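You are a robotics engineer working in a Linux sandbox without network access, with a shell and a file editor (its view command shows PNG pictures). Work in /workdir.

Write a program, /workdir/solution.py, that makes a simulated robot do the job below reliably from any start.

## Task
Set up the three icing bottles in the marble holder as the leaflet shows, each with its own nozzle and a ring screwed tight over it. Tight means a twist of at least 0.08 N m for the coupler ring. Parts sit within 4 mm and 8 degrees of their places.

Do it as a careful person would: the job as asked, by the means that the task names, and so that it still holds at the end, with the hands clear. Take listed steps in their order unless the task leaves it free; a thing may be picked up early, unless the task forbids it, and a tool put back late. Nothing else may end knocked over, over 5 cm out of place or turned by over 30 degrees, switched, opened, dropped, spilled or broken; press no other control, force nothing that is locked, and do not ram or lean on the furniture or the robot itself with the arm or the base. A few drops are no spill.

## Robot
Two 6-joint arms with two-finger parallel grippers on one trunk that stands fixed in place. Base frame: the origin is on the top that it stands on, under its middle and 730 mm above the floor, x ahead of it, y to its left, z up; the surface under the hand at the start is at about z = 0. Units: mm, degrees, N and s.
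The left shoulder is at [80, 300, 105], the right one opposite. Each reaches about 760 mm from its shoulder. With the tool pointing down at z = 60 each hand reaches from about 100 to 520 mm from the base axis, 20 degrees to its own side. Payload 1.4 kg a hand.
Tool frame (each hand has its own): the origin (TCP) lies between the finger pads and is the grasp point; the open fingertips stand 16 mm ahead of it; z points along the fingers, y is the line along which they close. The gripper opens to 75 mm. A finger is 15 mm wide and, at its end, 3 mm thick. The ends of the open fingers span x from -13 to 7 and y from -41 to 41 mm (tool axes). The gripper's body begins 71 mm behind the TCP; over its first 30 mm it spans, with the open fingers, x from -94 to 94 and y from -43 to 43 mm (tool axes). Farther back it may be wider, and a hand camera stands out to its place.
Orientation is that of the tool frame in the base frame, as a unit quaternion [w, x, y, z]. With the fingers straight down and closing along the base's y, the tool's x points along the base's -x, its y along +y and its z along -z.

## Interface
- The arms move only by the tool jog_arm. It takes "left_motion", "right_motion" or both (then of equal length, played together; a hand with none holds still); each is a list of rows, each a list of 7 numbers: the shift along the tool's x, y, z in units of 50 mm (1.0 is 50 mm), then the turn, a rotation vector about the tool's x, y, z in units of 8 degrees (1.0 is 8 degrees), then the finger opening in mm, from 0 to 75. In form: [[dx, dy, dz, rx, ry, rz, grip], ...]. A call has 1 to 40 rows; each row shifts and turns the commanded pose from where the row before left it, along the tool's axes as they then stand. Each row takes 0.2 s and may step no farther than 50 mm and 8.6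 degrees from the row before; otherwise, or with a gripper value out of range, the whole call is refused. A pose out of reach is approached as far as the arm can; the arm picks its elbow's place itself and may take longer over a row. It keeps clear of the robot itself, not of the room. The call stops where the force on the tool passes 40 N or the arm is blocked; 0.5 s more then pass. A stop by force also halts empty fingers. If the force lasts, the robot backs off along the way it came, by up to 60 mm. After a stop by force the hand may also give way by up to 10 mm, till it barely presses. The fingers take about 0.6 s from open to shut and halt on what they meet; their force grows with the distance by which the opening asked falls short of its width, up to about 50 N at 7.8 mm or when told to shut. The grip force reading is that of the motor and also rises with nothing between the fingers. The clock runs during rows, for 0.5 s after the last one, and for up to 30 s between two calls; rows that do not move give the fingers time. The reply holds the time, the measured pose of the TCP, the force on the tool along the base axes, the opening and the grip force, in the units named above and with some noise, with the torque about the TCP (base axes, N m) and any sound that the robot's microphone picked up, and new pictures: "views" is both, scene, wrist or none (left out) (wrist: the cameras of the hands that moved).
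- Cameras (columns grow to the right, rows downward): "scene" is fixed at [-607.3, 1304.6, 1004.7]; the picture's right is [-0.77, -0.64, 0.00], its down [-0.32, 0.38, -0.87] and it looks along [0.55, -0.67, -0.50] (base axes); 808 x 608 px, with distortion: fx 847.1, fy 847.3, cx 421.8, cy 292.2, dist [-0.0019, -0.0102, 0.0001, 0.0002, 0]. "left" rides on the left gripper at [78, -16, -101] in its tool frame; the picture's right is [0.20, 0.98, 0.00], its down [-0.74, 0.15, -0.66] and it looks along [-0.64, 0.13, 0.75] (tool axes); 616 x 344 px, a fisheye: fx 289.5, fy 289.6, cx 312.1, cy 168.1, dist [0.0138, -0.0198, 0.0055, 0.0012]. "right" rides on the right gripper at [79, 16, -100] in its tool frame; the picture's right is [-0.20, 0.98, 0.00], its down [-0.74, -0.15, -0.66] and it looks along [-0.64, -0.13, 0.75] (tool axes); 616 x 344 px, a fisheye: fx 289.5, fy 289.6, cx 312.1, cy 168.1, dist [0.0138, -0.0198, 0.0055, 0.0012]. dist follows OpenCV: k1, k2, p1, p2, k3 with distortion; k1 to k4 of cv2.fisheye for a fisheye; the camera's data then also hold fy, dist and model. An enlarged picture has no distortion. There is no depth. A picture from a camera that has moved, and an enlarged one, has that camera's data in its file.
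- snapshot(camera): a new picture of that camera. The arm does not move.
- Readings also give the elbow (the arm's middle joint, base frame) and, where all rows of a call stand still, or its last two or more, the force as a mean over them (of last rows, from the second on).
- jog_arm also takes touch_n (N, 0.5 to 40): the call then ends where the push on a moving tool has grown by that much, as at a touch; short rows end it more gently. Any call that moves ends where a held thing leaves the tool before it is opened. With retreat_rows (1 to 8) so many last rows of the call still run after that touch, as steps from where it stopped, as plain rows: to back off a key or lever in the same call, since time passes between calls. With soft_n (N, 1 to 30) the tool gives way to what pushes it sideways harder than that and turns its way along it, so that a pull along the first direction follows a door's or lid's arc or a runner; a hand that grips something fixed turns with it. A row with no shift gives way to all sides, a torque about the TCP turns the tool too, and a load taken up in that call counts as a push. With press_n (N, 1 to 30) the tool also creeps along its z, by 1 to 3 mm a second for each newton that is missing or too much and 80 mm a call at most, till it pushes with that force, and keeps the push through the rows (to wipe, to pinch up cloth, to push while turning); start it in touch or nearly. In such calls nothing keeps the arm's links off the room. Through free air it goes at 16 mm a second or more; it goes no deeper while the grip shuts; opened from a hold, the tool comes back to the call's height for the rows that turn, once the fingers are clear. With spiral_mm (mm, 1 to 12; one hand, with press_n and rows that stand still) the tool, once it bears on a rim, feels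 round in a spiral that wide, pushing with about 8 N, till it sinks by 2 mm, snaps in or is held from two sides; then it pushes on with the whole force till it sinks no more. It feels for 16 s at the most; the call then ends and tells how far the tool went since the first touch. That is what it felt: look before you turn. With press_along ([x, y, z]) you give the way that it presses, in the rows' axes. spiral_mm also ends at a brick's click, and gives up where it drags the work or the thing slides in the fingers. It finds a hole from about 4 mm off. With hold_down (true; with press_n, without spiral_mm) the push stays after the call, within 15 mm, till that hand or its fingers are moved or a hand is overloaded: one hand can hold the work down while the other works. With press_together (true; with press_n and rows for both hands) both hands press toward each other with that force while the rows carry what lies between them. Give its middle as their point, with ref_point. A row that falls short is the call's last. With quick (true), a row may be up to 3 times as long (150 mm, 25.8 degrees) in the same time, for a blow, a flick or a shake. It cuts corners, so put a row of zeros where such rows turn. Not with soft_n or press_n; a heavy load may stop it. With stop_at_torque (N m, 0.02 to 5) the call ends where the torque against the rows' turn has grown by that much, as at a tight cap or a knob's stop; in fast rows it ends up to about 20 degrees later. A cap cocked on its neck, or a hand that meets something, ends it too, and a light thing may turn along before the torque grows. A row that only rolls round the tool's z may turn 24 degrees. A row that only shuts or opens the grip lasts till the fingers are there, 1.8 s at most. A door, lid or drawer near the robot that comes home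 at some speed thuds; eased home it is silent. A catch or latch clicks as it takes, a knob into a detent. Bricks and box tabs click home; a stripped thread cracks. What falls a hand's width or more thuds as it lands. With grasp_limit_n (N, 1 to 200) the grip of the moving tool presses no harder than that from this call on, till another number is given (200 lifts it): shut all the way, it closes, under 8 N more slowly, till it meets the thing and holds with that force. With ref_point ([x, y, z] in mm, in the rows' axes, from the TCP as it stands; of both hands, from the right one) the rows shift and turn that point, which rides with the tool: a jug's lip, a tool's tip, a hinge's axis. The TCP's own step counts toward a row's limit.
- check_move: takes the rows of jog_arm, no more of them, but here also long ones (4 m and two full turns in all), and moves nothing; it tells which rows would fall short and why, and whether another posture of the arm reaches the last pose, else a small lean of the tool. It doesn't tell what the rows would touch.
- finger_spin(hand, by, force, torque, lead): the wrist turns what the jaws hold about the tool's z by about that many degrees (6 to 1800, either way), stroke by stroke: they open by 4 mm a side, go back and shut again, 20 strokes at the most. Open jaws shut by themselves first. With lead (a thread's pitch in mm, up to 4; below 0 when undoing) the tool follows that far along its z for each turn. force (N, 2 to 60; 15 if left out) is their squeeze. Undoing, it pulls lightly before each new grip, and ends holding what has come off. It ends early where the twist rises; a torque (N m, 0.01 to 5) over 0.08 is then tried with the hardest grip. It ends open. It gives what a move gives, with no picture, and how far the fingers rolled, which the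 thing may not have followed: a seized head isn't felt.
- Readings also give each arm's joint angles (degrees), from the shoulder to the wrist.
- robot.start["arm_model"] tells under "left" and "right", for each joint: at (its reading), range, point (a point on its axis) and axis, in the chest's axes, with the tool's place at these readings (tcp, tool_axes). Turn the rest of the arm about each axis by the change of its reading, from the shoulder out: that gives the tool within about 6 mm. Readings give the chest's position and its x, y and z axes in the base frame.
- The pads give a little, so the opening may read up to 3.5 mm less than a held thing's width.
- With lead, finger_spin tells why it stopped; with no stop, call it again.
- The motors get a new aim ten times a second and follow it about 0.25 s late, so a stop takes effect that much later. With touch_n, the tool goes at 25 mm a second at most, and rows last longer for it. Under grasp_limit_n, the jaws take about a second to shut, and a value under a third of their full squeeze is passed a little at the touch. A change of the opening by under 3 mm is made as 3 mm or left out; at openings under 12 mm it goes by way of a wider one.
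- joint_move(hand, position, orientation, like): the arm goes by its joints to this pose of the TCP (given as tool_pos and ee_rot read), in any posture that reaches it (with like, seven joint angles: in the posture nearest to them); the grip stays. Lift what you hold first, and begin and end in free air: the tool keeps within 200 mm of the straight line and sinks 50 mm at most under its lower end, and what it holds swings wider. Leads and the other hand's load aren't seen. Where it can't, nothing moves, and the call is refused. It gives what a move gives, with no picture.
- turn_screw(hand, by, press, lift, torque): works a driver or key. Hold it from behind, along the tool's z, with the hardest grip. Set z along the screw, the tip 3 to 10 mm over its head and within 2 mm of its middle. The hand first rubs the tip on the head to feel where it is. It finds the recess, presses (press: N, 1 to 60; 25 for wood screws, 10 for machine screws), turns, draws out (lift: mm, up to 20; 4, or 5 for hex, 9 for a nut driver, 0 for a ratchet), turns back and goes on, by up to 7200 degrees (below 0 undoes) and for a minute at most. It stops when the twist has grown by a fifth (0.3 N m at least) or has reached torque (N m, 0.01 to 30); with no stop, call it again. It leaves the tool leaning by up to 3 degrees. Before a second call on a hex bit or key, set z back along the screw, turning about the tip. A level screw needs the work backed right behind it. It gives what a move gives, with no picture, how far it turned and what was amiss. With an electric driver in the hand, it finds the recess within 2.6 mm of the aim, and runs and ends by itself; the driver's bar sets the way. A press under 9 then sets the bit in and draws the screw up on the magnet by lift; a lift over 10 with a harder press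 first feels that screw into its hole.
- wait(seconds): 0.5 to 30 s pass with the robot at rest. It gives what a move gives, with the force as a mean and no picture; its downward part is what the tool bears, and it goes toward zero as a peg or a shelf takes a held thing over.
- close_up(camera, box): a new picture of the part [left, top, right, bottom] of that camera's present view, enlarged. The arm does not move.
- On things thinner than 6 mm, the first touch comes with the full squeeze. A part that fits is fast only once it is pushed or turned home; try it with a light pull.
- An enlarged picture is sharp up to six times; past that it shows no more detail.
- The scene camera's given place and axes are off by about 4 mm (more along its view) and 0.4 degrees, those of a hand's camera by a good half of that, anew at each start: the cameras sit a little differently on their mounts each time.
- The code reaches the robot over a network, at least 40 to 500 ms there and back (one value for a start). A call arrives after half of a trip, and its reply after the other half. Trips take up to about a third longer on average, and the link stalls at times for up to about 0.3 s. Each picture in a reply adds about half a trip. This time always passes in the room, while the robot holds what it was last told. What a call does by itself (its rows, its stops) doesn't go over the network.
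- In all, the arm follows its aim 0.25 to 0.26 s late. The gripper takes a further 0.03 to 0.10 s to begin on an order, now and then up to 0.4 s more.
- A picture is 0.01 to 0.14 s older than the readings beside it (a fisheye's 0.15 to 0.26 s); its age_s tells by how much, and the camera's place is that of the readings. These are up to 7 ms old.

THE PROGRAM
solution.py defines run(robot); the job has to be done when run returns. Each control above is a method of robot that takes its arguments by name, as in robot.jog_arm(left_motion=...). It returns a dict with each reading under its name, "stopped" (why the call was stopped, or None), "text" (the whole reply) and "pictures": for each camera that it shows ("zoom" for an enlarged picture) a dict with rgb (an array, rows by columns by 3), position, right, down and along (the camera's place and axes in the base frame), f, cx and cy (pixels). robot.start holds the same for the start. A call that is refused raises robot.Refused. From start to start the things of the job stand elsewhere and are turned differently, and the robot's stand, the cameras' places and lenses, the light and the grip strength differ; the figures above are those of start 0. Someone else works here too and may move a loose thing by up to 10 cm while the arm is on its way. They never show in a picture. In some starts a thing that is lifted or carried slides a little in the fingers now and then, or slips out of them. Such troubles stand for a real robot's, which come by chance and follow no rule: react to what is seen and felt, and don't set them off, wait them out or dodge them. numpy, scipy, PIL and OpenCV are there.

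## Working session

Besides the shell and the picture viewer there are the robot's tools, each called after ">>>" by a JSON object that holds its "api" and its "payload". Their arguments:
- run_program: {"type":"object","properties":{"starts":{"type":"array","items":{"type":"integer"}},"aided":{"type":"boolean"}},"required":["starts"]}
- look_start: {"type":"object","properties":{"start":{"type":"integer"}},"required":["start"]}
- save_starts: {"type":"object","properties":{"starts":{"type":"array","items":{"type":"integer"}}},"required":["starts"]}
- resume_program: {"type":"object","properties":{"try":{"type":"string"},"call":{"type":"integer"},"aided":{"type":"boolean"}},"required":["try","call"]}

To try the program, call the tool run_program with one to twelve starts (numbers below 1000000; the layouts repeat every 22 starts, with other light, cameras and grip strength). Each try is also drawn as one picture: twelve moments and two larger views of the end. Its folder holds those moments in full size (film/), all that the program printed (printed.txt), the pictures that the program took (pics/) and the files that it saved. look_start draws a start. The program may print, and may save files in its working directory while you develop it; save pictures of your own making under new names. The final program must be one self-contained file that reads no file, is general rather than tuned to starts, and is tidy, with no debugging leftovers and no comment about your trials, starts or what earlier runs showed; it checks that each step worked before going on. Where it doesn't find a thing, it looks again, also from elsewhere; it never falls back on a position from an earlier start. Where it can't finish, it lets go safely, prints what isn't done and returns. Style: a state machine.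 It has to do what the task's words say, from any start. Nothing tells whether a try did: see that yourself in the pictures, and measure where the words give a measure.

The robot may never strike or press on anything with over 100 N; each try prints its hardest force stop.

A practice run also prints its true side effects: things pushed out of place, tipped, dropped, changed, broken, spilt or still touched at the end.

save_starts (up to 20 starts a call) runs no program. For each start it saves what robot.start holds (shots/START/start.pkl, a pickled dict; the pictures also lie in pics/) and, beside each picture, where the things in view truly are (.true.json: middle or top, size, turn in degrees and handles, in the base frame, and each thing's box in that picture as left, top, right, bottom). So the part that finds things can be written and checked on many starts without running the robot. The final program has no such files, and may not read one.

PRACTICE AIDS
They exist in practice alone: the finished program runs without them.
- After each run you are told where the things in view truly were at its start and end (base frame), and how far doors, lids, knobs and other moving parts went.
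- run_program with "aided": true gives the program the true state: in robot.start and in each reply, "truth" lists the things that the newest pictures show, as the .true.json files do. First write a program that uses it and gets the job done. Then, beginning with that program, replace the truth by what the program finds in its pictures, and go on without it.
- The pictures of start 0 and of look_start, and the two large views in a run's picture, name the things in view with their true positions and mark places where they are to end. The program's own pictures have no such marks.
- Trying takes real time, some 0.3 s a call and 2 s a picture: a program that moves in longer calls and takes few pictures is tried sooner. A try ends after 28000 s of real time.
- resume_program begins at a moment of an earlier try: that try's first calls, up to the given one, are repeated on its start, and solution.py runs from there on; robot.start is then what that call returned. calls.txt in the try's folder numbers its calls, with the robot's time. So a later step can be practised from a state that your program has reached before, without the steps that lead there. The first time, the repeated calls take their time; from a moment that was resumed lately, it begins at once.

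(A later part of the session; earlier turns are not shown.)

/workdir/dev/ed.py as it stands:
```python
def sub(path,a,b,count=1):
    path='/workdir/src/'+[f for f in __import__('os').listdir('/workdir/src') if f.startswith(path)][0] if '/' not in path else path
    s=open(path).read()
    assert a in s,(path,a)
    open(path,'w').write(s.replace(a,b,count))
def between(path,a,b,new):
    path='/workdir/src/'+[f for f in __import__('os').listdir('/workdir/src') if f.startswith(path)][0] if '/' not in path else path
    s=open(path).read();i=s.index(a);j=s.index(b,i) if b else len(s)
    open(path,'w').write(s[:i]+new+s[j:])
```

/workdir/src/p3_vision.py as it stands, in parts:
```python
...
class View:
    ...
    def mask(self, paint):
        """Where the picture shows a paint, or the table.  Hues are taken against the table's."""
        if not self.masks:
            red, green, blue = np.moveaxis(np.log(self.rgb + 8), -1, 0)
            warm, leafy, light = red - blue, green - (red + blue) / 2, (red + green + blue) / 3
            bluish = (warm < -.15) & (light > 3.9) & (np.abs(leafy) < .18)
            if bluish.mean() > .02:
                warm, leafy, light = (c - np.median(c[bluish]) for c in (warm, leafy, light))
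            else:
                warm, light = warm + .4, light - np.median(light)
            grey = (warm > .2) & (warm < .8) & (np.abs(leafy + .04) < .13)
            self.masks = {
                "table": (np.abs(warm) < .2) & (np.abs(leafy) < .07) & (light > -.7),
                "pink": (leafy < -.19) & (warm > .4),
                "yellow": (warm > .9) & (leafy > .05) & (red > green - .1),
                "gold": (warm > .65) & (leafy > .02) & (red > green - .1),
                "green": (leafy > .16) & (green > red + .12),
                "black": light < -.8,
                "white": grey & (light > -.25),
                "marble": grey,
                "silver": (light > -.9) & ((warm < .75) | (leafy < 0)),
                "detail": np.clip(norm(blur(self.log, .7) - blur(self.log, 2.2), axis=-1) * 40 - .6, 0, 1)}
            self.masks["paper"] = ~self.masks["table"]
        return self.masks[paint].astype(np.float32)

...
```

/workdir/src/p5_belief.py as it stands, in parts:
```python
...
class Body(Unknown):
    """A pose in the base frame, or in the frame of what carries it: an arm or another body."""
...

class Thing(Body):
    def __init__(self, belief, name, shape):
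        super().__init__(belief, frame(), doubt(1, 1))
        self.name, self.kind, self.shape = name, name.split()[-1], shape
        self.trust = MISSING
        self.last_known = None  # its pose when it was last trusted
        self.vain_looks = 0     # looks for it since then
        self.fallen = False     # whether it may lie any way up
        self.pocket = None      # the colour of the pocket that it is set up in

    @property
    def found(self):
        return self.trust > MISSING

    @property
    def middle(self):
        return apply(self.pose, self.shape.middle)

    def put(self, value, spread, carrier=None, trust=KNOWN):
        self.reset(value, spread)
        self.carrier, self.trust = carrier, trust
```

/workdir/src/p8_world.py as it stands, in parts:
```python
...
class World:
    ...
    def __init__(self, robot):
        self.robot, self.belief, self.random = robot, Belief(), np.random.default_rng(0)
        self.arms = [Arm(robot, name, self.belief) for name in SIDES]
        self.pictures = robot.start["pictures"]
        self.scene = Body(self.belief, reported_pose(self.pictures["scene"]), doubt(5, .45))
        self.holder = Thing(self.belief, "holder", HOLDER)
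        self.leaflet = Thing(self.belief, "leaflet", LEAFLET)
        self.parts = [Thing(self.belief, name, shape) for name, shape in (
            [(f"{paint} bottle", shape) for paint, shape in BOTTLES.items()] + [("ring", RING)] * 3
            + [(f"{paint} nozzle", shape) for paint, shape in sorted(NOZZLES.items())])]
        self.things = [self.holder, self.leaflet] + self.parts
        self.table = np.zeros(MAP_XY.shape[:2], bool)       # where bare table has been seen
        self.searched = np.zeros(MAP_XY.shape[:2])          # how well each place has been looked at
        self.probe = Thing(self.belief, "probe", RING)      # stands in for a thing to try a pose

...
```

```bash
cd /workdir; cat src/p6_arm.py; cat dev/wrap.py dev/ed.py dev/h1.py dev/h3.py dev/load.py dev/lg.py
```

```text
# ---------------------------------------------------------------------------------- arms

class Setback(Exception):
    """A step did not go as it should."""


class Arm:
    """One arm.  Its joints and poses are the true ones: the readings, corrected by sight."""

    def __init__(self, robot, name, belief):
        self.robot, self.name, self.side = robot, name, SIDES[name]
        self.zero = Unknown(belief, np.zeros(6), np.diag(np.repeat([1.2, 2.2], 3) * DEG)**2)
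        self.play = Unknown(belief, np.zeros(6), np.zeros((6, 6)))
        self.camera = Body(belief, camera_mount(self.side), doubt(2, .3), self)
        self.read(robot.start)
        self.aim, self.grip, self.last_look = self.reading, WIDE_OPEN, self.reading
        self.viewpoints = deque(maxlen=8)
        self.barred = []        # joint positions that the robot would not go to
        # Friction holds each joint back by its drag; its aim is also off by a steady bias.
        self.drag, self.bias = np.array([.2, .55, .4, .3, .35, .3]) * DEG, np.zeros(6)

    def read(self, reply):
        self.reply = reply
        rot = Rotation.from_quat(np.roll(self.sensed("ee_rot"), -1)).as_matrix()
        steady = solve_joints(self.side, frame(self.sensed("tool_pos"), rot))
        noisy = joints_of(self.side, self.sensed("joint angles"))
        self.reading = steady if (np.abs(steady - noisy) < 2 * DEG).all() else noisy

    def sensed(self, what):
        return self.reply[f"{self.name}_{what}"]

    @property
    def gap(self):
        return self.sensed("finger_gap")

    @property
    def error(self):
        return self.zero.value + self.play.value

    @property
    def joints(self):
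        return self.reading + self.error

    @property
    def pose(self):
        return tool_pose(self.side, self.joints)

    def levers(self, point):
        """How a frame that rides on the tool at the point moves with each number of the belief."""
        rows = np.zeros((6, len(self.zero.belief.spread)))
        rows[:, self.zero.slot] = rows[:, self.play.slot] = np.transpose(
            [np.r_[np.cross(link[:3, k], point - link[:3, 3]), link[:3, k]]
             for link, k in zip(link_poses(self.side, self.joints), JOINT_AXES)])
        return rows

    def forget_play(self):
        """What sag and backlash did at the last look holds less the farther the arm has gone."""
        keep = .9 * np.exp(-norm(self.reading - self.last_look) / (60 * DEG))
        self.play.reset(keep * self.play.value, np.eye(6) * (1 - keep**2) * (.3 * DEG)**2, keep)
        self.last_look = self.reading

    def solve(self, poses, pivots, most, step=4 * DEG):
        """Joints for tool poses, and how far the hand has to lean out about the pivots for them."""
        joints, leans = np.full((len(poses), 6), np.nan), np.full(len(poses), np.inf)
        axes = unit(np.cross(pivots - foot(self.side), UP))
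        for angle in np.arange(0, most + 1e-6, step):
            todo = np.flatnonzero(np.isinf(leans))
            if not len(todo):
                break
            rot = Rotation.from_rotvec(axes[todo] * angle).as_matrix()
            tried = solve_joints(self.side, frame(pivots[todo], rot) @ frame(-pivots[todo]) @ poses[todo])
            fits = ((tried - self.error > JOINTS_LOW) & (tried - self.error < JOINTS_HIGH)).all(1)
            joints[todo[fits]], leans[todo[fits]] = tried[fits], angle
        return joints, leans

    def motion(self, aims):
        """The rows that lead through these aims, as the argument of a call."""
        poses = tool_pose(self.side, np.vstack([self.aim, aims]))
        steps = inv(poses[:-1]) @ poses[1:]
        spins = Rotation.from_matrix(steps[:, :3, :3]).as_rotvec()
        rows = np.c_[steps[:, :3, 3] / 50, spins / (8 * DEG), np.full(len(aims), self.grip)]
        return {f"{self.name}_motion": rows.tolist()}

    def jog(self, aims, **options):
        """Sends the motors through these aims, one row each.  Returns why it stopped, if it did."""
        for first in range(0, len(aims), 40):
            part = aims[first:first + 40]
            self.read(self.robot.jog_arm(**self.motion(part), **options))
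            if self.reply["stopped"]:
                self.aim = self.reading
                return self.reply["stopped"]
            if "out of reach" in self.reply["text"]:
                self.aim = self.reading + self.bias
                self.barred.append(aims[-1] + self.error)
                raise Setback(f"the {self.name} arm fell short of its aim")
            self.aim = part[-1]
        return None

    def paced(self, path, pace):
        """Points along a path of joints, at most the pace (mm) and a like turn apart."""
        fine = np.vstack([np.linspace(a, b, 20) for a, b in zip(path, path[1:])])
        poses = tool_pose(self.side, fine)
        steps = inv(poses[:-1]) @ poses[1:]
        spins = Rotation.from_matrix(steps[:, :3, :3]).magnitude()
        rows = np.r_[0, np.cumsum(np.maximum(norm(steps[:, :3, 3], axis=1), 260 * spins))] / pace
        ticks = np.linspace(0, rows[-1], int(rows[-1]) + 2)[1:]
        return np.transpose([np.interp(ticks, rows, angles) for angles in fine.T])

    def follow(self, path, pace, **options):
        """Goes through the joint positions, aiming ahead of each joint by its drag."""
        points = self.paced(np.vstack([self.joints, path]), pace) - self.error
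        lead, aims = np.clip(self.aim - self.bias - self.reading, -self.drag, self.drag), [self.aim]
        for before, point in zip(np.vstack([self.reading, points]), points):
            lead = np.clip(lead + 10 * (point - before), -self.drag, self.drag)
            aims.extend(self.paced([aims[-1], point + self.bias + lead], 38))
        stopped = self.jog(aims[1:] + [aims[-1], points[-1] + self.bias], **options)
        self.lead, self.short = lead, points[-1] - self.reading
        return stopped

    def travel(self, path, pace=32):
        """Follows a path through free air, and learns the friction from where it ends."""
        stopped = self.follow(path, pace)
        if stopped:
            raise Setback(f"the {self.name} arm was stopped: {stopped}")
        short = np.clip(self.short, -DEG, DEG)
        self.bias = self.bias + .45 * short
        self.drag = np.clip(self.drag + .15 * short * self.lead / self.drag, .1 * DEG, 1.5 * DEG)

    def line(self, target, pivot=PINCH):
        """Joint positions that take a point of the tool straight to where it is at the target."""
        start = self.pose @ frame(pivot)
        step = offset(target @ frame(pivot), start)
        poses = np.array([nudged(start, step * share) for share in np.linspace(0, 1, 7)[1:]])
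        joints, leans = self.solve(poses @ frame(-pivot), poses[:, :3, 3], 35 * DEG, .5 * DEG)
        if np.isinf(leans).any():
            raise Setback(f"the {self.name} arm does not reach its place")
        return joints

    def check_way(self, target):
        """Asks the robot whether it would go straight to the target."""
        path = self.line(target)
        if "would meet" in self.robot.check_move(**self.motion(path - self.error + self.bias))["text"]:
            self.barred.append(path[-1])
            raise Setback(f"the {self.name} hand would come too near the robot itself")

    def settle(self, target, pivot=PINCH, within=1.2):
        """Goes straight to the target and corrects until the pivot is within so many mm."""
        self.travel(self.line(target, pivot), 12)
        for _ in range(4):
            miss = apply(self.pose, pivot) - apply(target, pivot)
            if norm(miss * (1, 1, .6)) < within:
                break
            self.travel(self.line(frame(.25 * miss) @ target, pivot), 12)

    def set_grip(self, opening, force=200):
        self.grip = opening
        self.jog([self.aim] * 4, grasp_limit_n=force)




# ======================= development wrapper (not part of the solution)
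import pickle as _pk, time as _time, traceback as _tb, os as _os
np.set_printoptions(precision=1,suppress=True,linewidth=220)
_log=open('log.txt','w');_S={'truth':[],'n':0,'clock':0,'views':0,'job':None,'note':[]}
def _L(*a): _print(*a,file=_log,flush=True)
_print=print
def print(*a): _L('PRINT',*a)
def _true(th,pose):
    c=[t for t in _S['truth'] if all(k in t['name'] for k in th.name.split())]
    if not c: return None
    return min(c,key=lambda t:norm(t['centre']-apply(pose,th.shape.middle)))
def _err(th,pose=None):
    pose=th.pose if pose is None else pose;t=_true(th,pose)
    if t is None: return '?'
    dy=(heading(pose)/DEG-t['yaw']+45)%90-45 if th.kind in('bottle','holder','leaflet') else 0
    return '%s y%.0f lean %.0f/%s'%(apply(pose,th.shape.middle)-t['centre'],dy,lean(pose)/DEG,t.get('tilt'))
class _Robot:
    def __init__(s,r): s.r=r;s.start=r.start;s.Refused=r.Refused;_S['truth']=r.start.get('truth',[]);_os.makedirs('views',exist_ok=True)
    def __getattr__(s,n):
        def call(**k):
            r=getattr(s.r,n)(**k);_S['n']+=1;_S['clock']=r.get('clock',_S['clock'])
            if r.get('pictures'):
                _S['pic']=list(r['pictures'].values())[0]
                if 'truth' in r: _S['truth']=r['truth']
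            if n=='jog_arm':
                h='left' if 'left_motion' in k else 'right'
                _L('   #%d %.0fs %s %drows'%(_S['n'],r['clock'],h[0],len(k[h+'_motion'])),r[h+'_tool_pos'],'F',r[h+'_ft_force'],'Tz',r[h+'_wrist_torque'][2],'gap',r[h+'_finger_gap'],'STOP '+r['stopped'] if r['stopped'] else '',*['SHORT %s'%r[x] for x in r if 'out of reach' in x],*['SOUND %s'%r[x] for x in r if 'sound' in x or 'heard' in x])
            return r
        return call
def _wrap(cls,name,after):
    f=getattr(cls,name)
    def g(self,*a,**k):
        r=f(self,*a,**k);after(self,r,*a);return r
    g.__name__=name;setattr(cls,name,g)
def _view(w,v,*a):
    if v is None: return
    _S['views']+=1;v.id=_S['views'];_L('  VIEW %d call %d'%(v.id,_S['n']),'scene' if v.camera is w.scene else v.camera.carrier.name)
    p=dict(_S['pic']);p['rgb']=cv2.imencode('.png',p['rgb'])[1]
    _pk.dump(dict(pic=p,lens=v.lens,scale=v.focal[0]/p['f'],cam='scene' if v.camera is w.scene else v.camera.carrier.name,truth=_S['truth'],spread=w.belief.spread.astype(np.float64),values=[u.value for u in w.belief.unknowns],state=_S.get('state'),
        things=[(t.trust,t.pocket,t.carrier and t.carrier.name,t.fallen) for t in w.things],arms=[(a.reading,a.gap) for a in w.arms]),open('views/%03d.pkl'%v.id,'wb'))
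for _n in('hand_view','scene_view','close_view'): _wrap(World,_n,_view)
def _sight(w,s,v,th,*a): _S['last']=s
_wrap(World,'sight',_sight)
def _obs(w,r,v,th,*a):
    s=_S.pop('last',None)
    if s and s.shown>0: _L('    OBS',th.name,'P' if th.pocket else 'H' if th.carrier else 'T',r,'m%.2f s%.2f p%.2f z%.1f'%(s.match,s.shown,s.paint,s.surprise),'d%.0f'%norm(th.pose[:3,3]-v.eye),_err(th))
_wrap(World,'observe',_obs)
_wrap(World,'accept',lambda w,r,v,th,s,*a:_S.update(acc=s))
_wrap(World,'discover',lambda w,r,v,th,*a:r and _L('    FOUND',th.name,'m%.2f s%.2f'%(_S['acc'].match,_S['acc'].shown),th.pose[:3,3],_err(th)))
_wrap(World,'find_mount',lambda w,r,v,a:_L('    MOUNT m%.2f'%_S['last'].match,offset(a.camera.value,camera_mount(a.side))*[1,1,1,57,57,57]))
def _state(name):
    f=getattr(Job,name)
    def g(self):
        m=self.move;_S['state']=name;x=''
        if name in('approach','carry'): x='%s %s tilt %.0f w%.0f cost %.1f -> %s %s'%(m.part.name,m.pick.arm.name,np.arctan2(-m.pick.grip.pose[2,0],-m.pick.grip.pose[2,2])/DEG,m.pick.grip.width,m.cost,m.pocket,m.target[:3,3])
        _L('STATE',name,'call',_S['n'],'cpu %.0f'%_time.process_time(),x)
        return f(self)
    g.__name__=name;setattr(Job,name,g)
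for _n in('raise_hands','calibrate','search','choose','approach','grasp','carry','insert','release','verify','screw','engage','tighten','unscrew','inspect','recover','finish','give_up','put_down','replan','drag_clear'):
    if hasattr(Job,_n): _state(_n)
SEED=(357,174,-6,(2,3,3))
def run(robot):
    resumed=robot.start['clock']>1
    if resumed: robot.start={**robot.wait(seconds=.5),'pictures':robot.snapshot(camera='scene')['pictures']}
    j=Job(_Robot(robot))
    if resumed:
        def raise_hands():
            for arm in j.world.arms:
                arm.set_grip(WIDE_OPEN);arm.travel([parked(arm.side)]);j.world.find_mount(j.world.hand_view(arm),arm)
            for p in j.world.parts: p.fallen=True
            w=j.world;w.holder.put(frame((SEED[0],SEED[1],0),turn(2,SEED[2]*DEG)),resting(10,3))
            for pk,n in zip(POCKET_X,SEED[3]):
                for name in (pk+' bottle',NOZZLE_FOR[pk]+' nozzle','ring')[:n]:
                    p=next(p for p in w.parts if p.name==name and not p.pocket);b,pl=w.base(p.kind,pk);p.put(pl,SEAT_PLAY[p.kind],b);p.pocket=pk
            return j.search
        j.raise_hands=raise_hands
    try: j.run()
    except Exception: _L('CRASH',_tb.format_exc());_print('CRASH')
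    _L('END tight',len(j.tight),'setbacks',j.setbacks,'cpu %.0f'%_time.process_time(),[(a.zero.value/DEG,a.drag/DEG) for a in j.world.arms])
    _print('tight',len(j.tight),'setbacks',j.setbacks)
def sub(path,a,b,count=1):
    path='/workdir/src/'+[f for f in __import__('os').listdir('/workdir/src') if f.startswith(path)][0] if '/' not in path else path
    s=open(path).read()
    assert a in s,(path,a)
    open(path,'w').write(s.replace(a,b,count))
def between(path,a,b,new):
    path='/workdir/src/'+[f for f in __import__('os').listdir('/workdir/src') if f.startswith(path)][0] if '/' not in path else path
    s=open(path).read();i=s.index(a);j=s.index(b,i) if b else len(s)
    open(path,'w').write(s[:i]+new+s[j:])
from load import *
import json
def views(run,p,dmax=330,step=1):
    for f in sorted(glob.glob(f'/workdir/runs/{run}/pics/*t.json'),key=lambda f:int(f.split('/')[-1].split('_')[0]))[::step]:
        j=json.load(open(f));r=p-np.array(j['position']);u=unit(r)
        if norm(r)<dmax and u@j['along']>.7 and -.42<u@j['down']<-.1:
            j['rgb']=cv2.imread(f[:-4]+'png')[...,::-1]
            class C: pose=reported_pose(j)
            yield f.split('/')[-1][:-5],View(C,j),j
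if __name__=='__main__':
  tiles=[]
  for n,v,j in itertools.islice(views('043_start157',np.array([155,58,20.])),0,24,2):
    B,S=frame((182,45,0)),frame((128,72,0))
    s=measure(v,NOZZLES['black'],B,doubt(15,2))
    v.locate(frame(B[:3,3]-s.pose[:3,3])@v.pose,[],MAST_BALLS)
    H=[(HOLDER,frame((298,51,0),turn(2,-43*DEG)))]
    o=n
    for name,T in (('black',B),('silver',S)):
        s=measure(v,NOZZLES[name],T,resting(4,2),H)
        o+=' %s m%.2f p%.2f t%.2f'%(name,s.match,paint_share(v,NOZZLES[name],s.pose,H),table_share(v,NOZZLES[name],s.pose,v.uncovered(H)))
    red, green, blue = np.moveaxis(np.log(v.rgb + 8), -1, 0)
    F=np.dstack([red - blue, green - (red + blue) / 2, (red + green + blue) / 3])
    bl=(F[...,0]<-.15)&(F[...,2]>3.9)&(np.abs(F[...,1])<.18)
    print(o,'bluish %.2f'%bl.mean(),np.median(F[bl],0),'near',np.median(sample(F,v.project(circle(25,0,(128,72)))),0))
    if len(tiles)<4: tiles.append(np.hstack([j['rgb'],np.repeat(v.mask('table')[...,None]*255,3,2).astype(np.uint8)]))
  cv2.imwrite('/workdir/out/a.png',cv2.resize(np.vstack(tiles)[...,::-1],None,fx=.8,fy=.8,interpolation=cv2.INTER_AREA))
from h1 import *
run,p,a,b,step=sys.argv[1],np.array(eval(sys.argv[2]),float),int(sys.argv[3]),int(sys.argv[4]),int(sys.argv[5])
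size=int(sys.argv[6]) if len(sys.argv)>6 else 150;cols=1500//size
tiles=[];k=0
for f in sorted(glob.glob(f'/workdir/runs/{run}/pics/*t.json'),key=lambda f:int(f.split('/')[-1].split('_')[0])):
    n=f.split('/')[-1][:-5]
    if not a<=int(n.split('_')[0])<=b: continue
    j=json.load(open(f));r=p-np.array(j['position']);u=unit(r)
    if not(norm(r)<330 and u@j['along']>.6 and -.48<u@j['down']<.25): continue
    k+=1
    if k%step: continue
    j['rgb']=cv2.imread(f[:-4]+'png')[...,::-1]
    class C: pose=reported_pose(j)
    v=View(C,j);x=unit(np.cross(u,UP));y=np.cross(u,x);t=np.linspace(-55,55,size)
    im=sample(np.ascontiguousarray(j['rgb']),v.project(p+t[None,:,None]*x+t[:,None,None]*y)).copy()
    cv2.putText(im,n.split('_')[0]+n.split('_')[1][0],(2,12),0,.45,(255,255,0),1);tiles.append(im)
print(len(tiles));tiles=tiles[:cols*(900//size)]
while len(tiles)%cols: tiles.append(0*tiles[0])
cv2.imwrite('/workdir/out/a.png',np.vstack([np.hstack(tiles[i:i+cols]) for i in range(0,len(tiles),cols)])[...,::-1])
import glob
for _f in sorted(glob.glob('/workdir/src/p*.py')):
    exec(compile(open(_f).read(),_f,'exec'))
from util import truth,start,montage,rectify,fixcam
import pickle,sys,time
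np.set_printoptions(precision=2,suppress=True,linewidth=200)
def shape_of(n):
    w=n.split()[0]
    return {'marble':HOLDER,'leaflet':LEAFLET,'coupler':RING,**BOTTLES,**NOZZLES}[w]
def tpose(t): return frame(t['centre'][:2]+[t['foot_top_z'][0]],turn(2,t['yaw']*DEG))
def draw(view,items,k=1,crop=None):
    im=cv2.resize(view.rgb.clip(0,255).astype(np.uint8),None,fx=k,fy=k,interpolation=cv2.INTER_CUBIC)
    for sh,pose,others,col in items:
        o=Outline(view,sh,pose,list(others))
        for p in o.pixels: cv2.circle(im,tuple(((p+.5)*k-.5).round().astype(int).tolist()),0 if k<2 else 1,col,-1)
    if crop is not None:
        c=(view.project(apply(items[0][1],items[0][0].middle))*k);im=cv2.getRectSubPix(im,(crop,crop),(float(round(c[0]))+.5,float(round(c[1]))+.5))
    return im
class Fake:
    def __init__(s,st): s.start=st
def match_truth(w,T):
    out={};rings=[t for t in T if 'ring' in t['name']]
    for th in w.things:
        if th.kind=='ring':
            if rings:
                t=min(rings,key=lambda t:norm(np.array(t['centre'][:2])-th.pose[:2,3])) if th.found else rings[0]
                out[th]=t
                if not th.found or norm(np.array(t['centre'][:2])-th.pose[:2,3])<30: rings.remove(t)
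        else:
            for t in T:
                if all(k in t['name'] for k in th.name.split()): out[th]=t
    return out
def true_world(s):
    w=World(Fake(start(s)));T={}
    for k in (s%22,s%22+22):
        if k<40:
            for t in truth(k): T[(t['name'],round(t['centre'][0]/5) if 'ring' in t['name'] else 0,round(t['centre'][1]/5) if 'ring' in t['name'] else 0)]=t
    for th,t in match_truth(w,list(T.values())).items(): th.put(tpose(t),doubt(1,1))
    return w
import sys,re,glob
# lg.py RUN [pattern] [from_view to_view]
for path in sorted(glob.glob('/workdir/runs/%s*/log.txt'%sys.argv[1])) if '_' not in sys.argv[1] else ['/workdir/runs/%s/log.txt'%sys.argv[1]]:
    pat=sys.argv[2] if len(sys.argv)>2 else 'PRINT|False|CRASH|Error'
    lo,hi=(int(sys.argv[3]),int(sys.argv[4])) if len(sys.argv)>4 else (0,9999)
    v=0;print('==',path.split('/')[-2]);last=None
    for l in open(path):
        m=re.match(r'\s+VIEW (\d+)',l)
        if m: v=int(m.group(1))
        if lo<=v<=hi and re.search(pat,l):
            t=re.sub(r'\s+',' ',l).strip().replace('; the commanded pose is now the measured one','')[:175]
            if t!=last: print('v%d'%v,t)
            last=t
```

```bash
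cd /workdir/dev; export OMP_NUM_THREADS=1; cat > e50.py <<'EOF'
from ed import *
between('p3','''            bluish = (warm < -.15)''','''            grey = (warm''','''            hues = np.dstack([warm, leafy, light])
            warm, leafy, light = np.moveaxis(hues - self.camera.table_colour(hues), -1, 0)
            ruddy = warm / 2 - leafy > .06
''')
sub('p3','''            warm, leafy, light = red - blue, green - (red + blue) / 2, (red + green + blue) / 3
            hues = np.dstack([warm, leafy, light])
''','''            hues = np.dstack([red - blue, green - (red + blue) / 2, (red + green + blue) / 3])
''')
sub('p3','(leafy > .05) & (red > green - .1)','(leafy > .05) & ruddy')
sub('p3','(leafy > .02) & (red > green - .1)','(leafy > .02) & ruddy')
sub('p3','(leafy > .16) & (green > red + .12)','(leafy > .16) & ~ruddy')
sub('p5','''class Thing(Body):''','''class Camera(Body):
    table_hues = None       # the table's warmth, greenness and lightness in its pictures

    def table_colour(self, hues):
        """The table is the bluest plain thing there is; a picture without it leaves its colour as known."""
        plain = hues[(np.abs(hues[..., 1]) < .18) & (hues[..., 2] > 3.9)]
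        if len(plain):
            bluest = np.median(plain[plain[:, 0] < np.quantile(plain[:, 0], .03) + .15], 0)
            if self.table_hues is None or bluest[0] < self.table_hues[0] + .1:
                self.table_hues = bluest
        return self.table_hues


class Thing(Body):''')
sub('p6','self.camera = Body(belief','self.camera = Camera(belief')
sub('p8','self.scene = Body(self.belief','self.scene = Camera(self.belief')
EOF
python e50.py; cat /workdir/runs/043_start151/printed.txt | cut -c1-130 | uniq -c | head -50; python h3.py 043_start151 446,34,125 520 700 1 250
```

```text
      1 Setback in carry: the left arm was stopped: stopped in row 8 (left hand): the held thing left the tool; the commanded pose is now 
      4 Setback in carry: the left arm does not reach its place
      1 Setback in insert: the gold nozzle does not go down
      1 Setback in carry: the left arm was stopped: stopped in row 7 (left hand): the held thing left the tool; the commanded pose is now 
      1 Setback in verify: the ring does not sit in its place
      2 Setback in search: not found: ring
      5 Setback in verify: the ring does not sit in its place
      5 Setback in tighten: the ring on the pink bottle does not get tight
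      1 Setback in tighten: the ring does not sit on the pink bottle
      4 Setback in verify: the ring does not sit in its place
      1 Setback in approach: the ring is not where it was
      3 Setback in tighten: the ring on the pink bottle does not get tight
      1 Setback in tighten: the ring does not sit on the pink bottle
      1 Setback in approach: the ring is not where it was
      1 Setback in verify: the ring does not sit in its place
25
```

View /workdir/out/a.png

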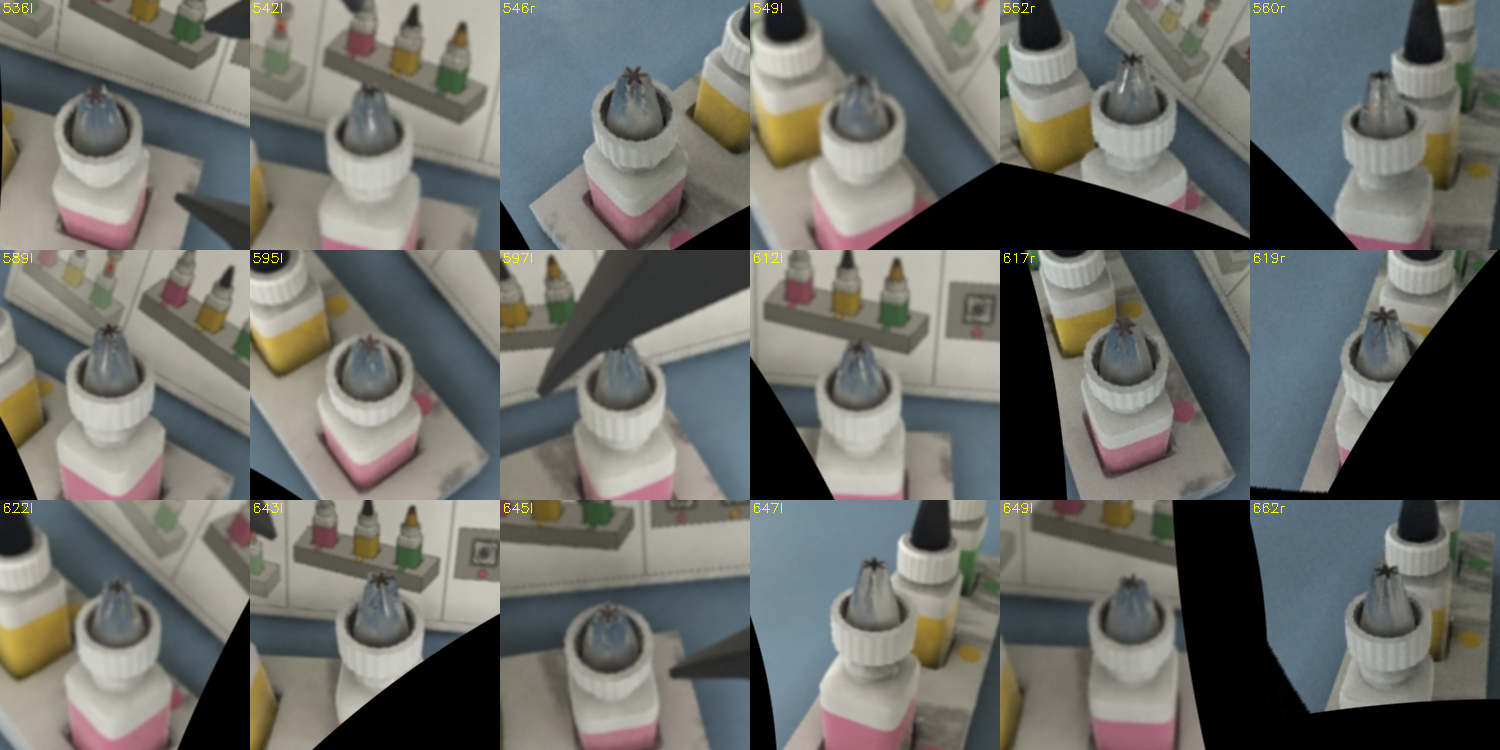

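```bash
cd /workdir/dev; export OMP_NUM_THREADS=1; grep -n "table_colour\|Camera(\|ruddy" ../src/*.py; grep -n "left the tool" /workdir/runs/043_start151/calls.txt | cut -c1-200; sed -n '470,475p' /workdir/runs/043_start151/calls.txt | cut -c1-220; ls /workdir/runs/043_start151/pics | grep png | sort -n | awk -F_ '$1>440 && $1<540' | tr '\n' ' '
```

```text
../src/p3_vision.py:94:            warm, leafy, light = np.moveaxis(hues - self.camera.table_colour(hues), -1, 0)
../src/p3_vision.py:95:            ruddy = warm / 2 - leafy > .06
../src/p3_vision.py:100:                "yellow": (warm > .9) & (leafy > .05) & ruddy,
../src/p3_vision.py:101:                "gold": (warm > .65) & (leafy > .02) & ruddy,
../src/p3_vision.py:102:                "green": (leafy > .16) & ~ruddy,
../src/p5_belief.py:60:class Camera(Body):
../src/p5_belief.py:63:    def table_colour(self, hues):
../src/p6_arm.py:14:        self.camera = Camera(belief, camera_mount(self.side), doubt(2, .3), self)
../src/p8_world.py:24:        self.scene = Camera(self.belief, reported_pose(self.pictures["scene"]), doubt(5, .45))
470 1007.2 s jog_arm
471 1010.0 s jog_arm
472 1012.8 s jog_arm
473 1015.8 s jog_arm
474 1018.9 s jog_arm
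475 1021.9 s jog_arm
442_left.png 444_left.png 487_left.png 491_right.png 495_right.png 504_right.png 506_right.png 511_right.png 517_right.png 533_right.png 536_left.png 538_left.png 
```

```bash
cd /workdir; cat src/p7_planning.py
```

```text
# ------------------------------------------------------------------------------ planning

MARGIN = 18.0           # clearance kept on the way
AMPLE = 40.0            # clearance beyond this makes no difference
TRAVEL_HEIGHT = 130.0   # the hand and its load pass over anything that may stand on the table
EDGE_ROOM = 220.0       # a load is kept this far inside the table's edge where it can be
SET_DOWN_COST = 6.0
ENTRY = {"bottle": 42.0, "nozzle": 24.0, "ring": 58.0}      # a part enters its seat from this high
SYMMETRY = {"bottle": 4, "nozzle": 24, "ring": 24}
POSTS = [Block.post(52, 0, 70)] + [Block.post(radius, low, high, foot(side)[:2]) for side in SIDES.values()
                                   for radius, low, high in ((35, 0, 50), (48, 50, 110))]
# The robot lets no hand into the space over the plates that its arms stand on.
FIXTURES = POSTS + [Block.upright(38, 102, 0, 55, at=foot(side)[:2]) for side in SIDES.values()]
SPREADING = (hand_balls(1, 1) - hand_balls(1, 0))[:, 1]     # how the hand's balls move as it opens


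@dataclass
class Grip:
    pose: np.ndarray    # of the tool, in the part's frame
    width: float
    opening: float
    force: float
    cost: float


def grips(height, width, opening, force, tilts, arounds=(0,), cost=0.0, shallow=0.0):
    """Pads at this height on the part's axis; with a tilt the camera dips toward the part's foot."""
    return [Grip(frame(height * UP, turn(2, around * DEG) @ turn(1, (90 - tilt) * DEG) @ FLANGE)
                 @ frame(-PINCH - shallow * UP), width, opening, force,
                 cost + min(((tilt - 15) / 35)**2, 2.5)) for tilt in tilts for around in arounds]


def drag_grips(height, opening):
    """Rough holds for tight places: the hand may be canted, and may keep a little back."""
    return [replace(grip, cost=grip.cost + abs(cant) / 4 + back / 2,
                    pose=frame((-back, 0, abs(cant) * DEG * opening / 2)) @ grip.pose
                    @ frame(PINCH, turn(0, cant * DEG)) @ frame(-PINCH))
            for grip in grips(height, 0, opening, 10, FROM_ABOVE)
            for cant in (0, 12, -12, 24, -24) for back in (0, 7)]


FROM_ABOVE = (-30, -20, -10, 0, 10, 20, 30, 38, 44, 49)
SIDE_ON = (-75, -60, -50, -42, 55, 62, 70, 80, 90)
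FROM_BELOW = (131, 137, -125, -131, -137, -160, 180)
GRIPS = {"bottle": grips(70, 42, 70, 25, FROM_ABOVE) + grips(62, 42, 60, 45, SIDE_ON)
         + grips(35, 42, 60, 45, (-120, -105, -90, 105, 120, 132, 141), cost=1)
         + grips(98, 26.5, 50, 45, (30, 40, 50, 60, 68, 74), range(0, 90, 15), 2)
         + grips(102, 26.5, 44, 45, (79, 84), range(0, 90, 6), 2)
         + grips(102, 26.5, 35, 45, (-75, -60, -48, -38, 50, 70, 90, 105, 120), range(0, 90, 15), 5, 3),
         "nozzle": grips(14, 25, 48, 12, FROM_ABOVE) + grips(12, 25, 44, 12, SIDE_ON, shallow=3),
         "ring": grips(14, 36.5, 58, 12, FROM_ABOVE) + grips(11, 36.5, 54, 12, SIDE_ON)
         + grips(4, 36.5, 58, 12, FROM_BELOW)}
# A small part is dragged between the fingers, a lying bottle under their tips.
DRAG_GRIPS = {"bottle": drag_grips(24, 14), "nozzle": drag_grips(0, 62), "ring": drag_grips(0, 58)}
SCREW_GRIPS = grips(12, 36.5, 52, 15, range(0, 90, 8))


def exposure(points, edges, room=EDGE_ROOM):
    """By how much the points lack this room to the table's edges, which are given as line equations."""
    return np.maximum(room + (points[..., :2] @ edges[:, :2].T + edges[:, 2]).max(-1), 0)


class Room:
    """The free space of one arm, with its fingers so far open and perhaps with a load."""

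    def __init__(self, arm, blocks, gap, load, table_edges):
        self.arm, self.blocks, self.load, self.table_edges = arm, blocks + FIXTURES, load, table_edges
        self.balls = np.vstack([arm_balls(-arm.side, parked(-arm.side), WIDE_OPEN), MAST_BALLS])
        self.hand = hand_balls(arm.side, gap)
        if load:
            box = np.linspace(load.shape.points.min(0), load.shape.points.max(0), 3).T
            self.hand = np.vstack([self.hand, np.c_[apply(load.value, corners(*box)), np.ones(27)]])

    def clearance(self, joints, wider=0.0):
        """For each row of joints, the least distance to the table, things and the robot itself.

        The fingers may be opened wider, by another amount in each row."""
        poses = link_poses(self.arm.side, joints)
        links, hand = link_balls(poses), place_balls(poses[-1], self.hand)
        hand[:, :len(SPREADING), :3] += SPREADING[:, None] * (poses[-1][:, :3, 1].T * wider).T[:, None]
        balls = np.concatenate([links[:, 3:], hand], 1)
        points, radii = balls[..., :3].reshape(-1, 3), balls[..., 3].ravel()
        # Fingertips and loads are meant to come close to the table.
        above = points[:, 2] - radii
        free = np.minimum(np.where(radii < 5, np.minimum(4 * above + 8, above + 14), above), AMPLE) + radii
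        tree = cKDTree(points, balanced_tree=False, compact_nodes=False)
        for block in self.blocks:
            near = tree.query_ball_point(block.pose[:3, 3], norm(block.half) + 2 * AMPLE)
            free[near] = np.minimum(free[near], block.distance(points[near]))
        for ball in self.balls:
            near = tree.query_ball_point(ball[:3], ball[3] + 2 * AMPLE)
            free[near] = np.minimum(free[near], norm(points[near] - ball[:3], axis=1) - ball[3] - 8)
        upper, bulky = links[:, :len(UPPER_ARM_BALLS), None], hand[:, None, self.hand[:, 3] > 11]
        own = norm(upper[..., :3] - bulky[..., :3], axis=-1) - upper[..., 3] - bulky[..., 3]
        return np.minimum((free - radii).reshape(balls.shape[:2]).min(1), own.min((1, 2)))

    def height(self, joints):
        hand = place_balls(tool_pose(self.arm.side, joints), self.hand)
        return (hand[..., 2] - hand[..., 3]).min(-1)

    def edge_risk(self, joints):
        """A cost for being near the table's edge: a wall may stand there, or a load fall off."""
        poses = link_poses(self.arm.side, joints)
        balls = np.concatenate([place_balls(poses[3], WRIST_BALLS), place_balls(poses[-1], self.hand)], 1)
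        risk = 6 * exposure(balls, self.table_edges, balls[..., 3] + MARGIN).max(1)
        if self.load:
            risk += exposure((poses[-1] @ self.load.value)[:, :3, 3], self.table_edges)
        return risk

    def passable(self, start, end, height=-np.inf):
        line = np.linspace(start, end, int(np.abs(end - start).max() / (2 * DEG)) + 3)
        if self.height(line).min() < height:
            return False
        free = self.clearance(line)
        return free.min() >= min(MARGIN, free[0] - 2, free[-1] - 2)

    def exits(self, joints):
        """Ways up from these joints into free air, each with its cost; the last ones draw the arm in."""
        pose = tool_pose(self.arm.side, joints)
        inward = unit((foot(self.arm.side) - pose[:3, 3]) * (1, 1, 0))
        shifts = np.array([rise * UP + pull * inward for rise in (0, 30, 60, 90, 130, 180)
                           for pull in (0, .6 * rise, 1.5 * rise, -.6 * rise)][3:])
        raised, leans = self.arm.solve(frame(shifts) @ pose, apply(pose, PINCH) + shifts, 60 * DEG)
        raised[0], leans[0] = joints, 0
        costs = norm(shifts, axis=1) + 4 * leans / DEG + 3 * self.edge_risk(raised)
        ways = [(cost, [stop]) for cost, stop in zip(costs, raised)
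                if np.isfinite(cost) and self.passable(joints, stop)]
        drawn_in = np.r_[joints[0], DRAWN_IN[1:]]
        farther = next(([(500 + cost, [stop, drawn_in])] for cost, (stop,) in ways[::-1]
                        if self.passable(stop, drawn_in)), [])
        return [way for way in ways + farther if self.clearance(way[1][-1][None])[0] > MARGIN]

    def route(self, goal):
        """Joint positions that lead from where the arm is up, over and down to the goal."""
        pairs = sorted(itertools.product(self.exits(self.arm.joints), self.exits(goal)),
                       key=lambda pair: pair[0][0] + pair[1][0])
        for detour in ([], [DRAWN_IN]):
            for (_, rising), (_, sinking) in pairs:
                stops = [rising[-1], *detour, sinking[-1]]
                if all(self.passable(a, b, TRAVEL_HEIGHT) for a, b in zip(stops, stops[1:])):
                    return rising + detour + sinking[::-1] + [goal]
        raise Setback(f"the {self.arm.name} arm has no free way")

    def rate(self, poses, pivots, most, openings):
        """Joints for tool poses, and costs for leaning, strained or barred joints and tight room."""
        joints, leans = self.arm.solve(poses, pivots, most)
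        costs, fine = np.full(len(poses), np.inf), np.isfinite(leans)
        if fine.any():
            free = self.clearance(joints[fine], openings[fine])
            spare = np.minimum(joints[fine] - JOINTS_LOW, JOINTS_HIGH - joints[fine])
            strain = (np.clip(1 - spare / (10 * DEG), 0, 1)**2).sum(1) + joints[fine, 4:]**2 @ (.3, .1)
            for barred in self.arm.barred:
                strain += 30 * np.exp(-(norm(joints[fine] - barred, axis=1) / (15 * DEG))**2)
            tight = np.where(free > 0, (np.maximum(18 - free, 0) / 6)**2 + np.maximum(4 - free, 0)**2, np.inf)
            costs[fine] = strain + tight + 8 * (leans[fine] / (most + 1e-6))**2
        return joints, costs


@dataclass
class Visit:
    """A way to bring a hand to a part's place."""
    cost: float
    arm: Arm
    grip: Grip
    spin: np.ndarray    # the turn by which the part's symmetry is used
    way: np.ndarray     # from the place to where the hand comes in

    def tool(self, part_pose, share=0.0):
        return frame(share * self.way) @ part_pose @ self.spin @ self.grip.pose


def visits(room, pose, choices, symmetry, entry=None):
    """For each grip, all visits to a part: to set it down from the entry's height, or else to
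    come at it with it in the camera's view and lift it."""
    spins = turned(2, np.arange(symmetry) * 2 * np.pi / symmetry)
    tools = np.array([pose @ spins @ grip.pose for grip in choices]).reshape(-1, 4, 4)
    pivots = tools[:, :3, 3] + tools[:, :3, :3] @ PINCH
    if entry:
        pivots[:], ways = pose[:3, 3], np.tile(entry * UP, (len(tools), 1))
        stations = [(0 * ways, 12), (ways / 2, 20), (ways, 24)]
    else:
        dipped = tools[:, 2:3, 0] < 0
        ways = unit(UP - 4 * tools[:, :3, 2] * dipped)
        ways *= np.clip((TRAVEL_HEIGHT + 10 - pivots[:, 2:]) / np.maximum(ways[:, 2:], .1), 70, 130)
        stations = [(0 * ways, 0), (0 * ways + 40 * UP, 28), (.4 * ways, 20), (ways, 28)]
    costs, openings = np.zeros(len(tools)), np.repeat([grip.opening for grip in choices], symmetry)
    for shifts, most in stations:
        alive = np.flatnonzero(np.isfinite(costs))
        _, rated = room.rate(frame(shifts[alive]) @ tools[alive], (pivots + shifts)[alive],
                             most * DEG, openings[alive])
        costs[alive] = np.hypot(costs[alive], rated)
    return [[Visit(costs[k] + grip.cost, room.arm, grip, spin, ways[k])
             for k, spin in enumerate(spins, index * symmetry)] for index, grip in enumerate(choices)]


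def cheapest(options):
    return min(options, key=lambda option: option.cost)


@dataclass
class Transfer:
    cost: float
    part: Thing
    pick: Visit
    place: Visit
    target: np.ndarray
    pocket: str = None      # none where the part is only set down on the table


def plan_transfer(world, part, pocket, hold=None, set_down=False):
    """The first move of the cheapest way to a part's seat, if need be by way of the table.

    A part that is in a hand already starts from that hold."""
    choices = ([hold] if hold else []) + GRIPS[part.kind]

    def best_visits(pose, entry=None, left_out=()):
        return [cheapest(options) for arm in world.arms for options in
                visits(world.room(arm, 0, [part, *left_out]), pose, choices, SYMMETRY[part.kind], entry)]

    def link(picks, places, target, further=0.0, into=None):
        return cheapest([Transfer(pick.cost + place.cost + further, part, pick, place, target, into)
                         for pick, place in zip(picks, places)])

    seat = world.seat(part.kind, pocket)
    there = best_visits(seat, ENTRY[part.kind], world.stack(pocket))
    under = world.stack(pocket) if world.at_seat(part, pocket) else ()
    here = best_visits(part.pose, left_out=under) if not hold else [
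        replace(visit, cost=0 if visit.grip is hold and visit.arm is part.carrier else np.inf)
        for visit in there]
    options = [link(here, there, seat, np.inf if set_down else 0, pocket)]
    if options[0].cost > cheapest(here).cost + cheapest(there).cost + SET_DOWN_COST:
        spots = [(spot, best_visits(spot, 30), best_visits(spot)) for spot in world.free_spots(part)]
        to_go = [link(picks, there, seat).cost for _, _, picks in spots]
        to_go = [min([cost] + [link(picks, places, spot, rest + SET_DOWN_COST).cost
                               for (spot, places, _), rest in zip(spots, to_go)])
                 for (_, _, picks), cost in zip(spots, to_go)]
        options += [link(here, places, spot, rest + SET_DOWN_COST)
                    for (spot, places, _), rest in zip(spots, to_go)]
    return cheapest(options)


def drag_place(part, way):
    """Where a part is held to be dragged: a little to its free side, and clear of the table."""
    return frame(np.maximum(part.middle + 4 * unit(way), (-np.inf, -np.inf, 10.5)))


def hemmed_in(world, part):
    """Whether a part lies low and close to something."""
    return part.middle[2] < 50 and world.space_at(part.middle, part) < 70 + part.shape.radius


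def plan_drag(world, part):
    """For a part that is hemmed in: a visit to it, and a way along the table that leads clear."""
    def room_along(way):
        points = np.linspace(part.middle, part.middle + way, 5)
        return (world.space_at(points, part) - 3 * exposure(points, world.table_edges(), 80)).sum()

    options = []
    for way in sorted(circle(50, 0, count=12), key=room_along)[-2:]:
        place, choices = drag_place(part, way), DRAG_GRIPS[part.kind]
        for arm in world.arms:
            here, there = (itertools.chain(*visits(world.room(arm, 0, [part]), pose, choices, 48))
                           for pose in (place, frame(way) @ place))
            options += [(visit.cost + min(end.cost, 20), visit, way) for visit, end in zip(here, there)]
    cost, visit, way = min(options, key=lambda option: option[0])
    if np.isinf(cost):
        raise Setback(f"no hand can get at the {part.name}")
    return visit, way


def plan_laying(world, part):
    """A tool pose at which the held part just touches a free place of the table."""
    arm, tools = part.carrier, []
    for spot, pitch in itertools.product(world.free_spots(part), range(20, 111, 5)):
        x, y, _ = spot[:3, 3] - foot(arm.side)
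        tool = frame(spot[:3, 3] * (1, 1, 0), turn(2, np.arctan2(y, x)) @ turn(1, pitch * DEG) @ FLANGE)
        lowest = apply(tool @ part.value, part.shape.points)[:, 2].min()
        tools.append(frame(max(1 - lowest, 19) * UP) @ tool)
    tools = np.reshape(tools, (-1, 4, 4))
    costs = world.room(arm, arm.gap).rate(tools, tools[:, :3, 3], 0, np.full(len(tools), 25))[1]
    if np.isinf(costs).all():
        raise Setback(f"the {part.name} cannot be set down")
    return tools[np.argmin(costs + [20 * lean(tool @ part.value) for tool in tools])]


@dataclass
class Strokes:
    """The hand comes in by the visit and swings about the ring from back to forth, clockwise."""
    cost: float
    visit: Visit
    back: float
    forth: float


def plan_strokes(world, ring):
    count, options = 48, []
    openings = np.full(count, SCREW_GRIPS[0].opening)
    for arm in world.arms:
        room = world.room(arm, 0, world.stack(ring.pocket))
        for around in visits(room, ring.pose, SCREW_GRIPS, count):
            tools = np.array([visit.tool(frame(-4 * UP) @ ring.pose) for visit in around])
            joints, costs = room.rate(tools, tools[:, :3, 3], 0, openings)
            costs = np.maximum(costs, room.rate(frame(7 * UP) @ tools, tools[:, :3, 3], 0, openings)[1])
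            smooth = np.abs(joints - np.roll(joints, 1, axis=0)).max(1) < 25 * DEG
            for index, visit in enumerate(around):
                fine = np.roll(smooth & (costs < 1.5 * costs.min() + 1.5), -index)
                back = np.cumprod(fine[:10]).sum() - 1
                forth = np.cumprod(fine[:-10:-1]).sum()
                if fine[0] and back + forth:
                    options.append(Strokes(visit.cost + 30 / (back + forth), visit,
                                           back * 2 * np.pi / count, -forth * 2 * np.pi / count))
    if not options or np.isinf(cheapest(options).cost):
        raise Setback(f"no hand can turn the ring on the {ring.pocket} bottle")
    return cheapest(options)


def viewpoint(world, arm, points, distance):
    """Joints, in free air and unlike earlier ones, from which the hand's camera sees the points best."""
    joints = world.random.uniform((-120, -35, -55, 20, -45, -70), (120, 55, 40, 82, 45, 70), (6000, 6)) * DEG
    cameras = tool_pose(arm.side, joints) @ arm.camera.value
    rays = points - cameras[:, None, :3, 3]
    right, down, along = np.moveaxis(unit(rays) @ cameras[:, :3, :3], -1, 0)
    # The fingers fill the lower middle of the picture.
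    in_view = (along > .62) & (down > -.5) & (down < .3 * np.abs(right) - .14)
    steep = np.clip(-unit(rays)[..., 2], 0, .7)
    score = (in_view * steep * np.exp(-np.log(norm(rays, axis=-1) / distance)**2)).mean(1)
    for earlier in arm.viewpoints:
        score *= np.tanh(norm(joints - earlier, axis=1) / (45 * DEG))
    best = np.argsort(-score)[:600]
    room, joints = world.room(arm, WIDE_OPEN), joints[best]
    safe = (room.height(joints) > TRAVEL_HEIGHT + 15) & (room.clearance(joints) > AMPLE - 5)
    score = score[best] * safe * np.exp(-room.edge_risk(joints) / 50)
    return score.max(), joints[score.argmax()]
```

```bash
cd /workdir/runs/043_start151/pics; python -c "
import cv2,numpy as np
n='487_left 491_right 495_right 504_right 506_right 511_right 517_right 533_right'.split()
t=[cv2.putText(cv2.imread(x+'.png'),x,(5,20),0,.6,(0,255,255),2) for x in n]
cv2.imwrite('/workdir/out/a.png',np.vstack([np.hstack(t[i:i+2]) for i in range(0,8,2)]))
"; ls | grep png | sort -n | awk -F_ '$1>380 && $1<490' | tr '\n' ' '; ls | grep -c png; grep -c . ../calls.txt
```

```text
383_left.png 386_left.png 389_left.png 394_left.png 403_right.png 406_left.png 408_left.png 411_right.png 416_left.png 419_left.png 427_left.png 429_left.png 431_left.png 439_left.png 442_left.png 444_left.png 487_left.png 392
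2040
```

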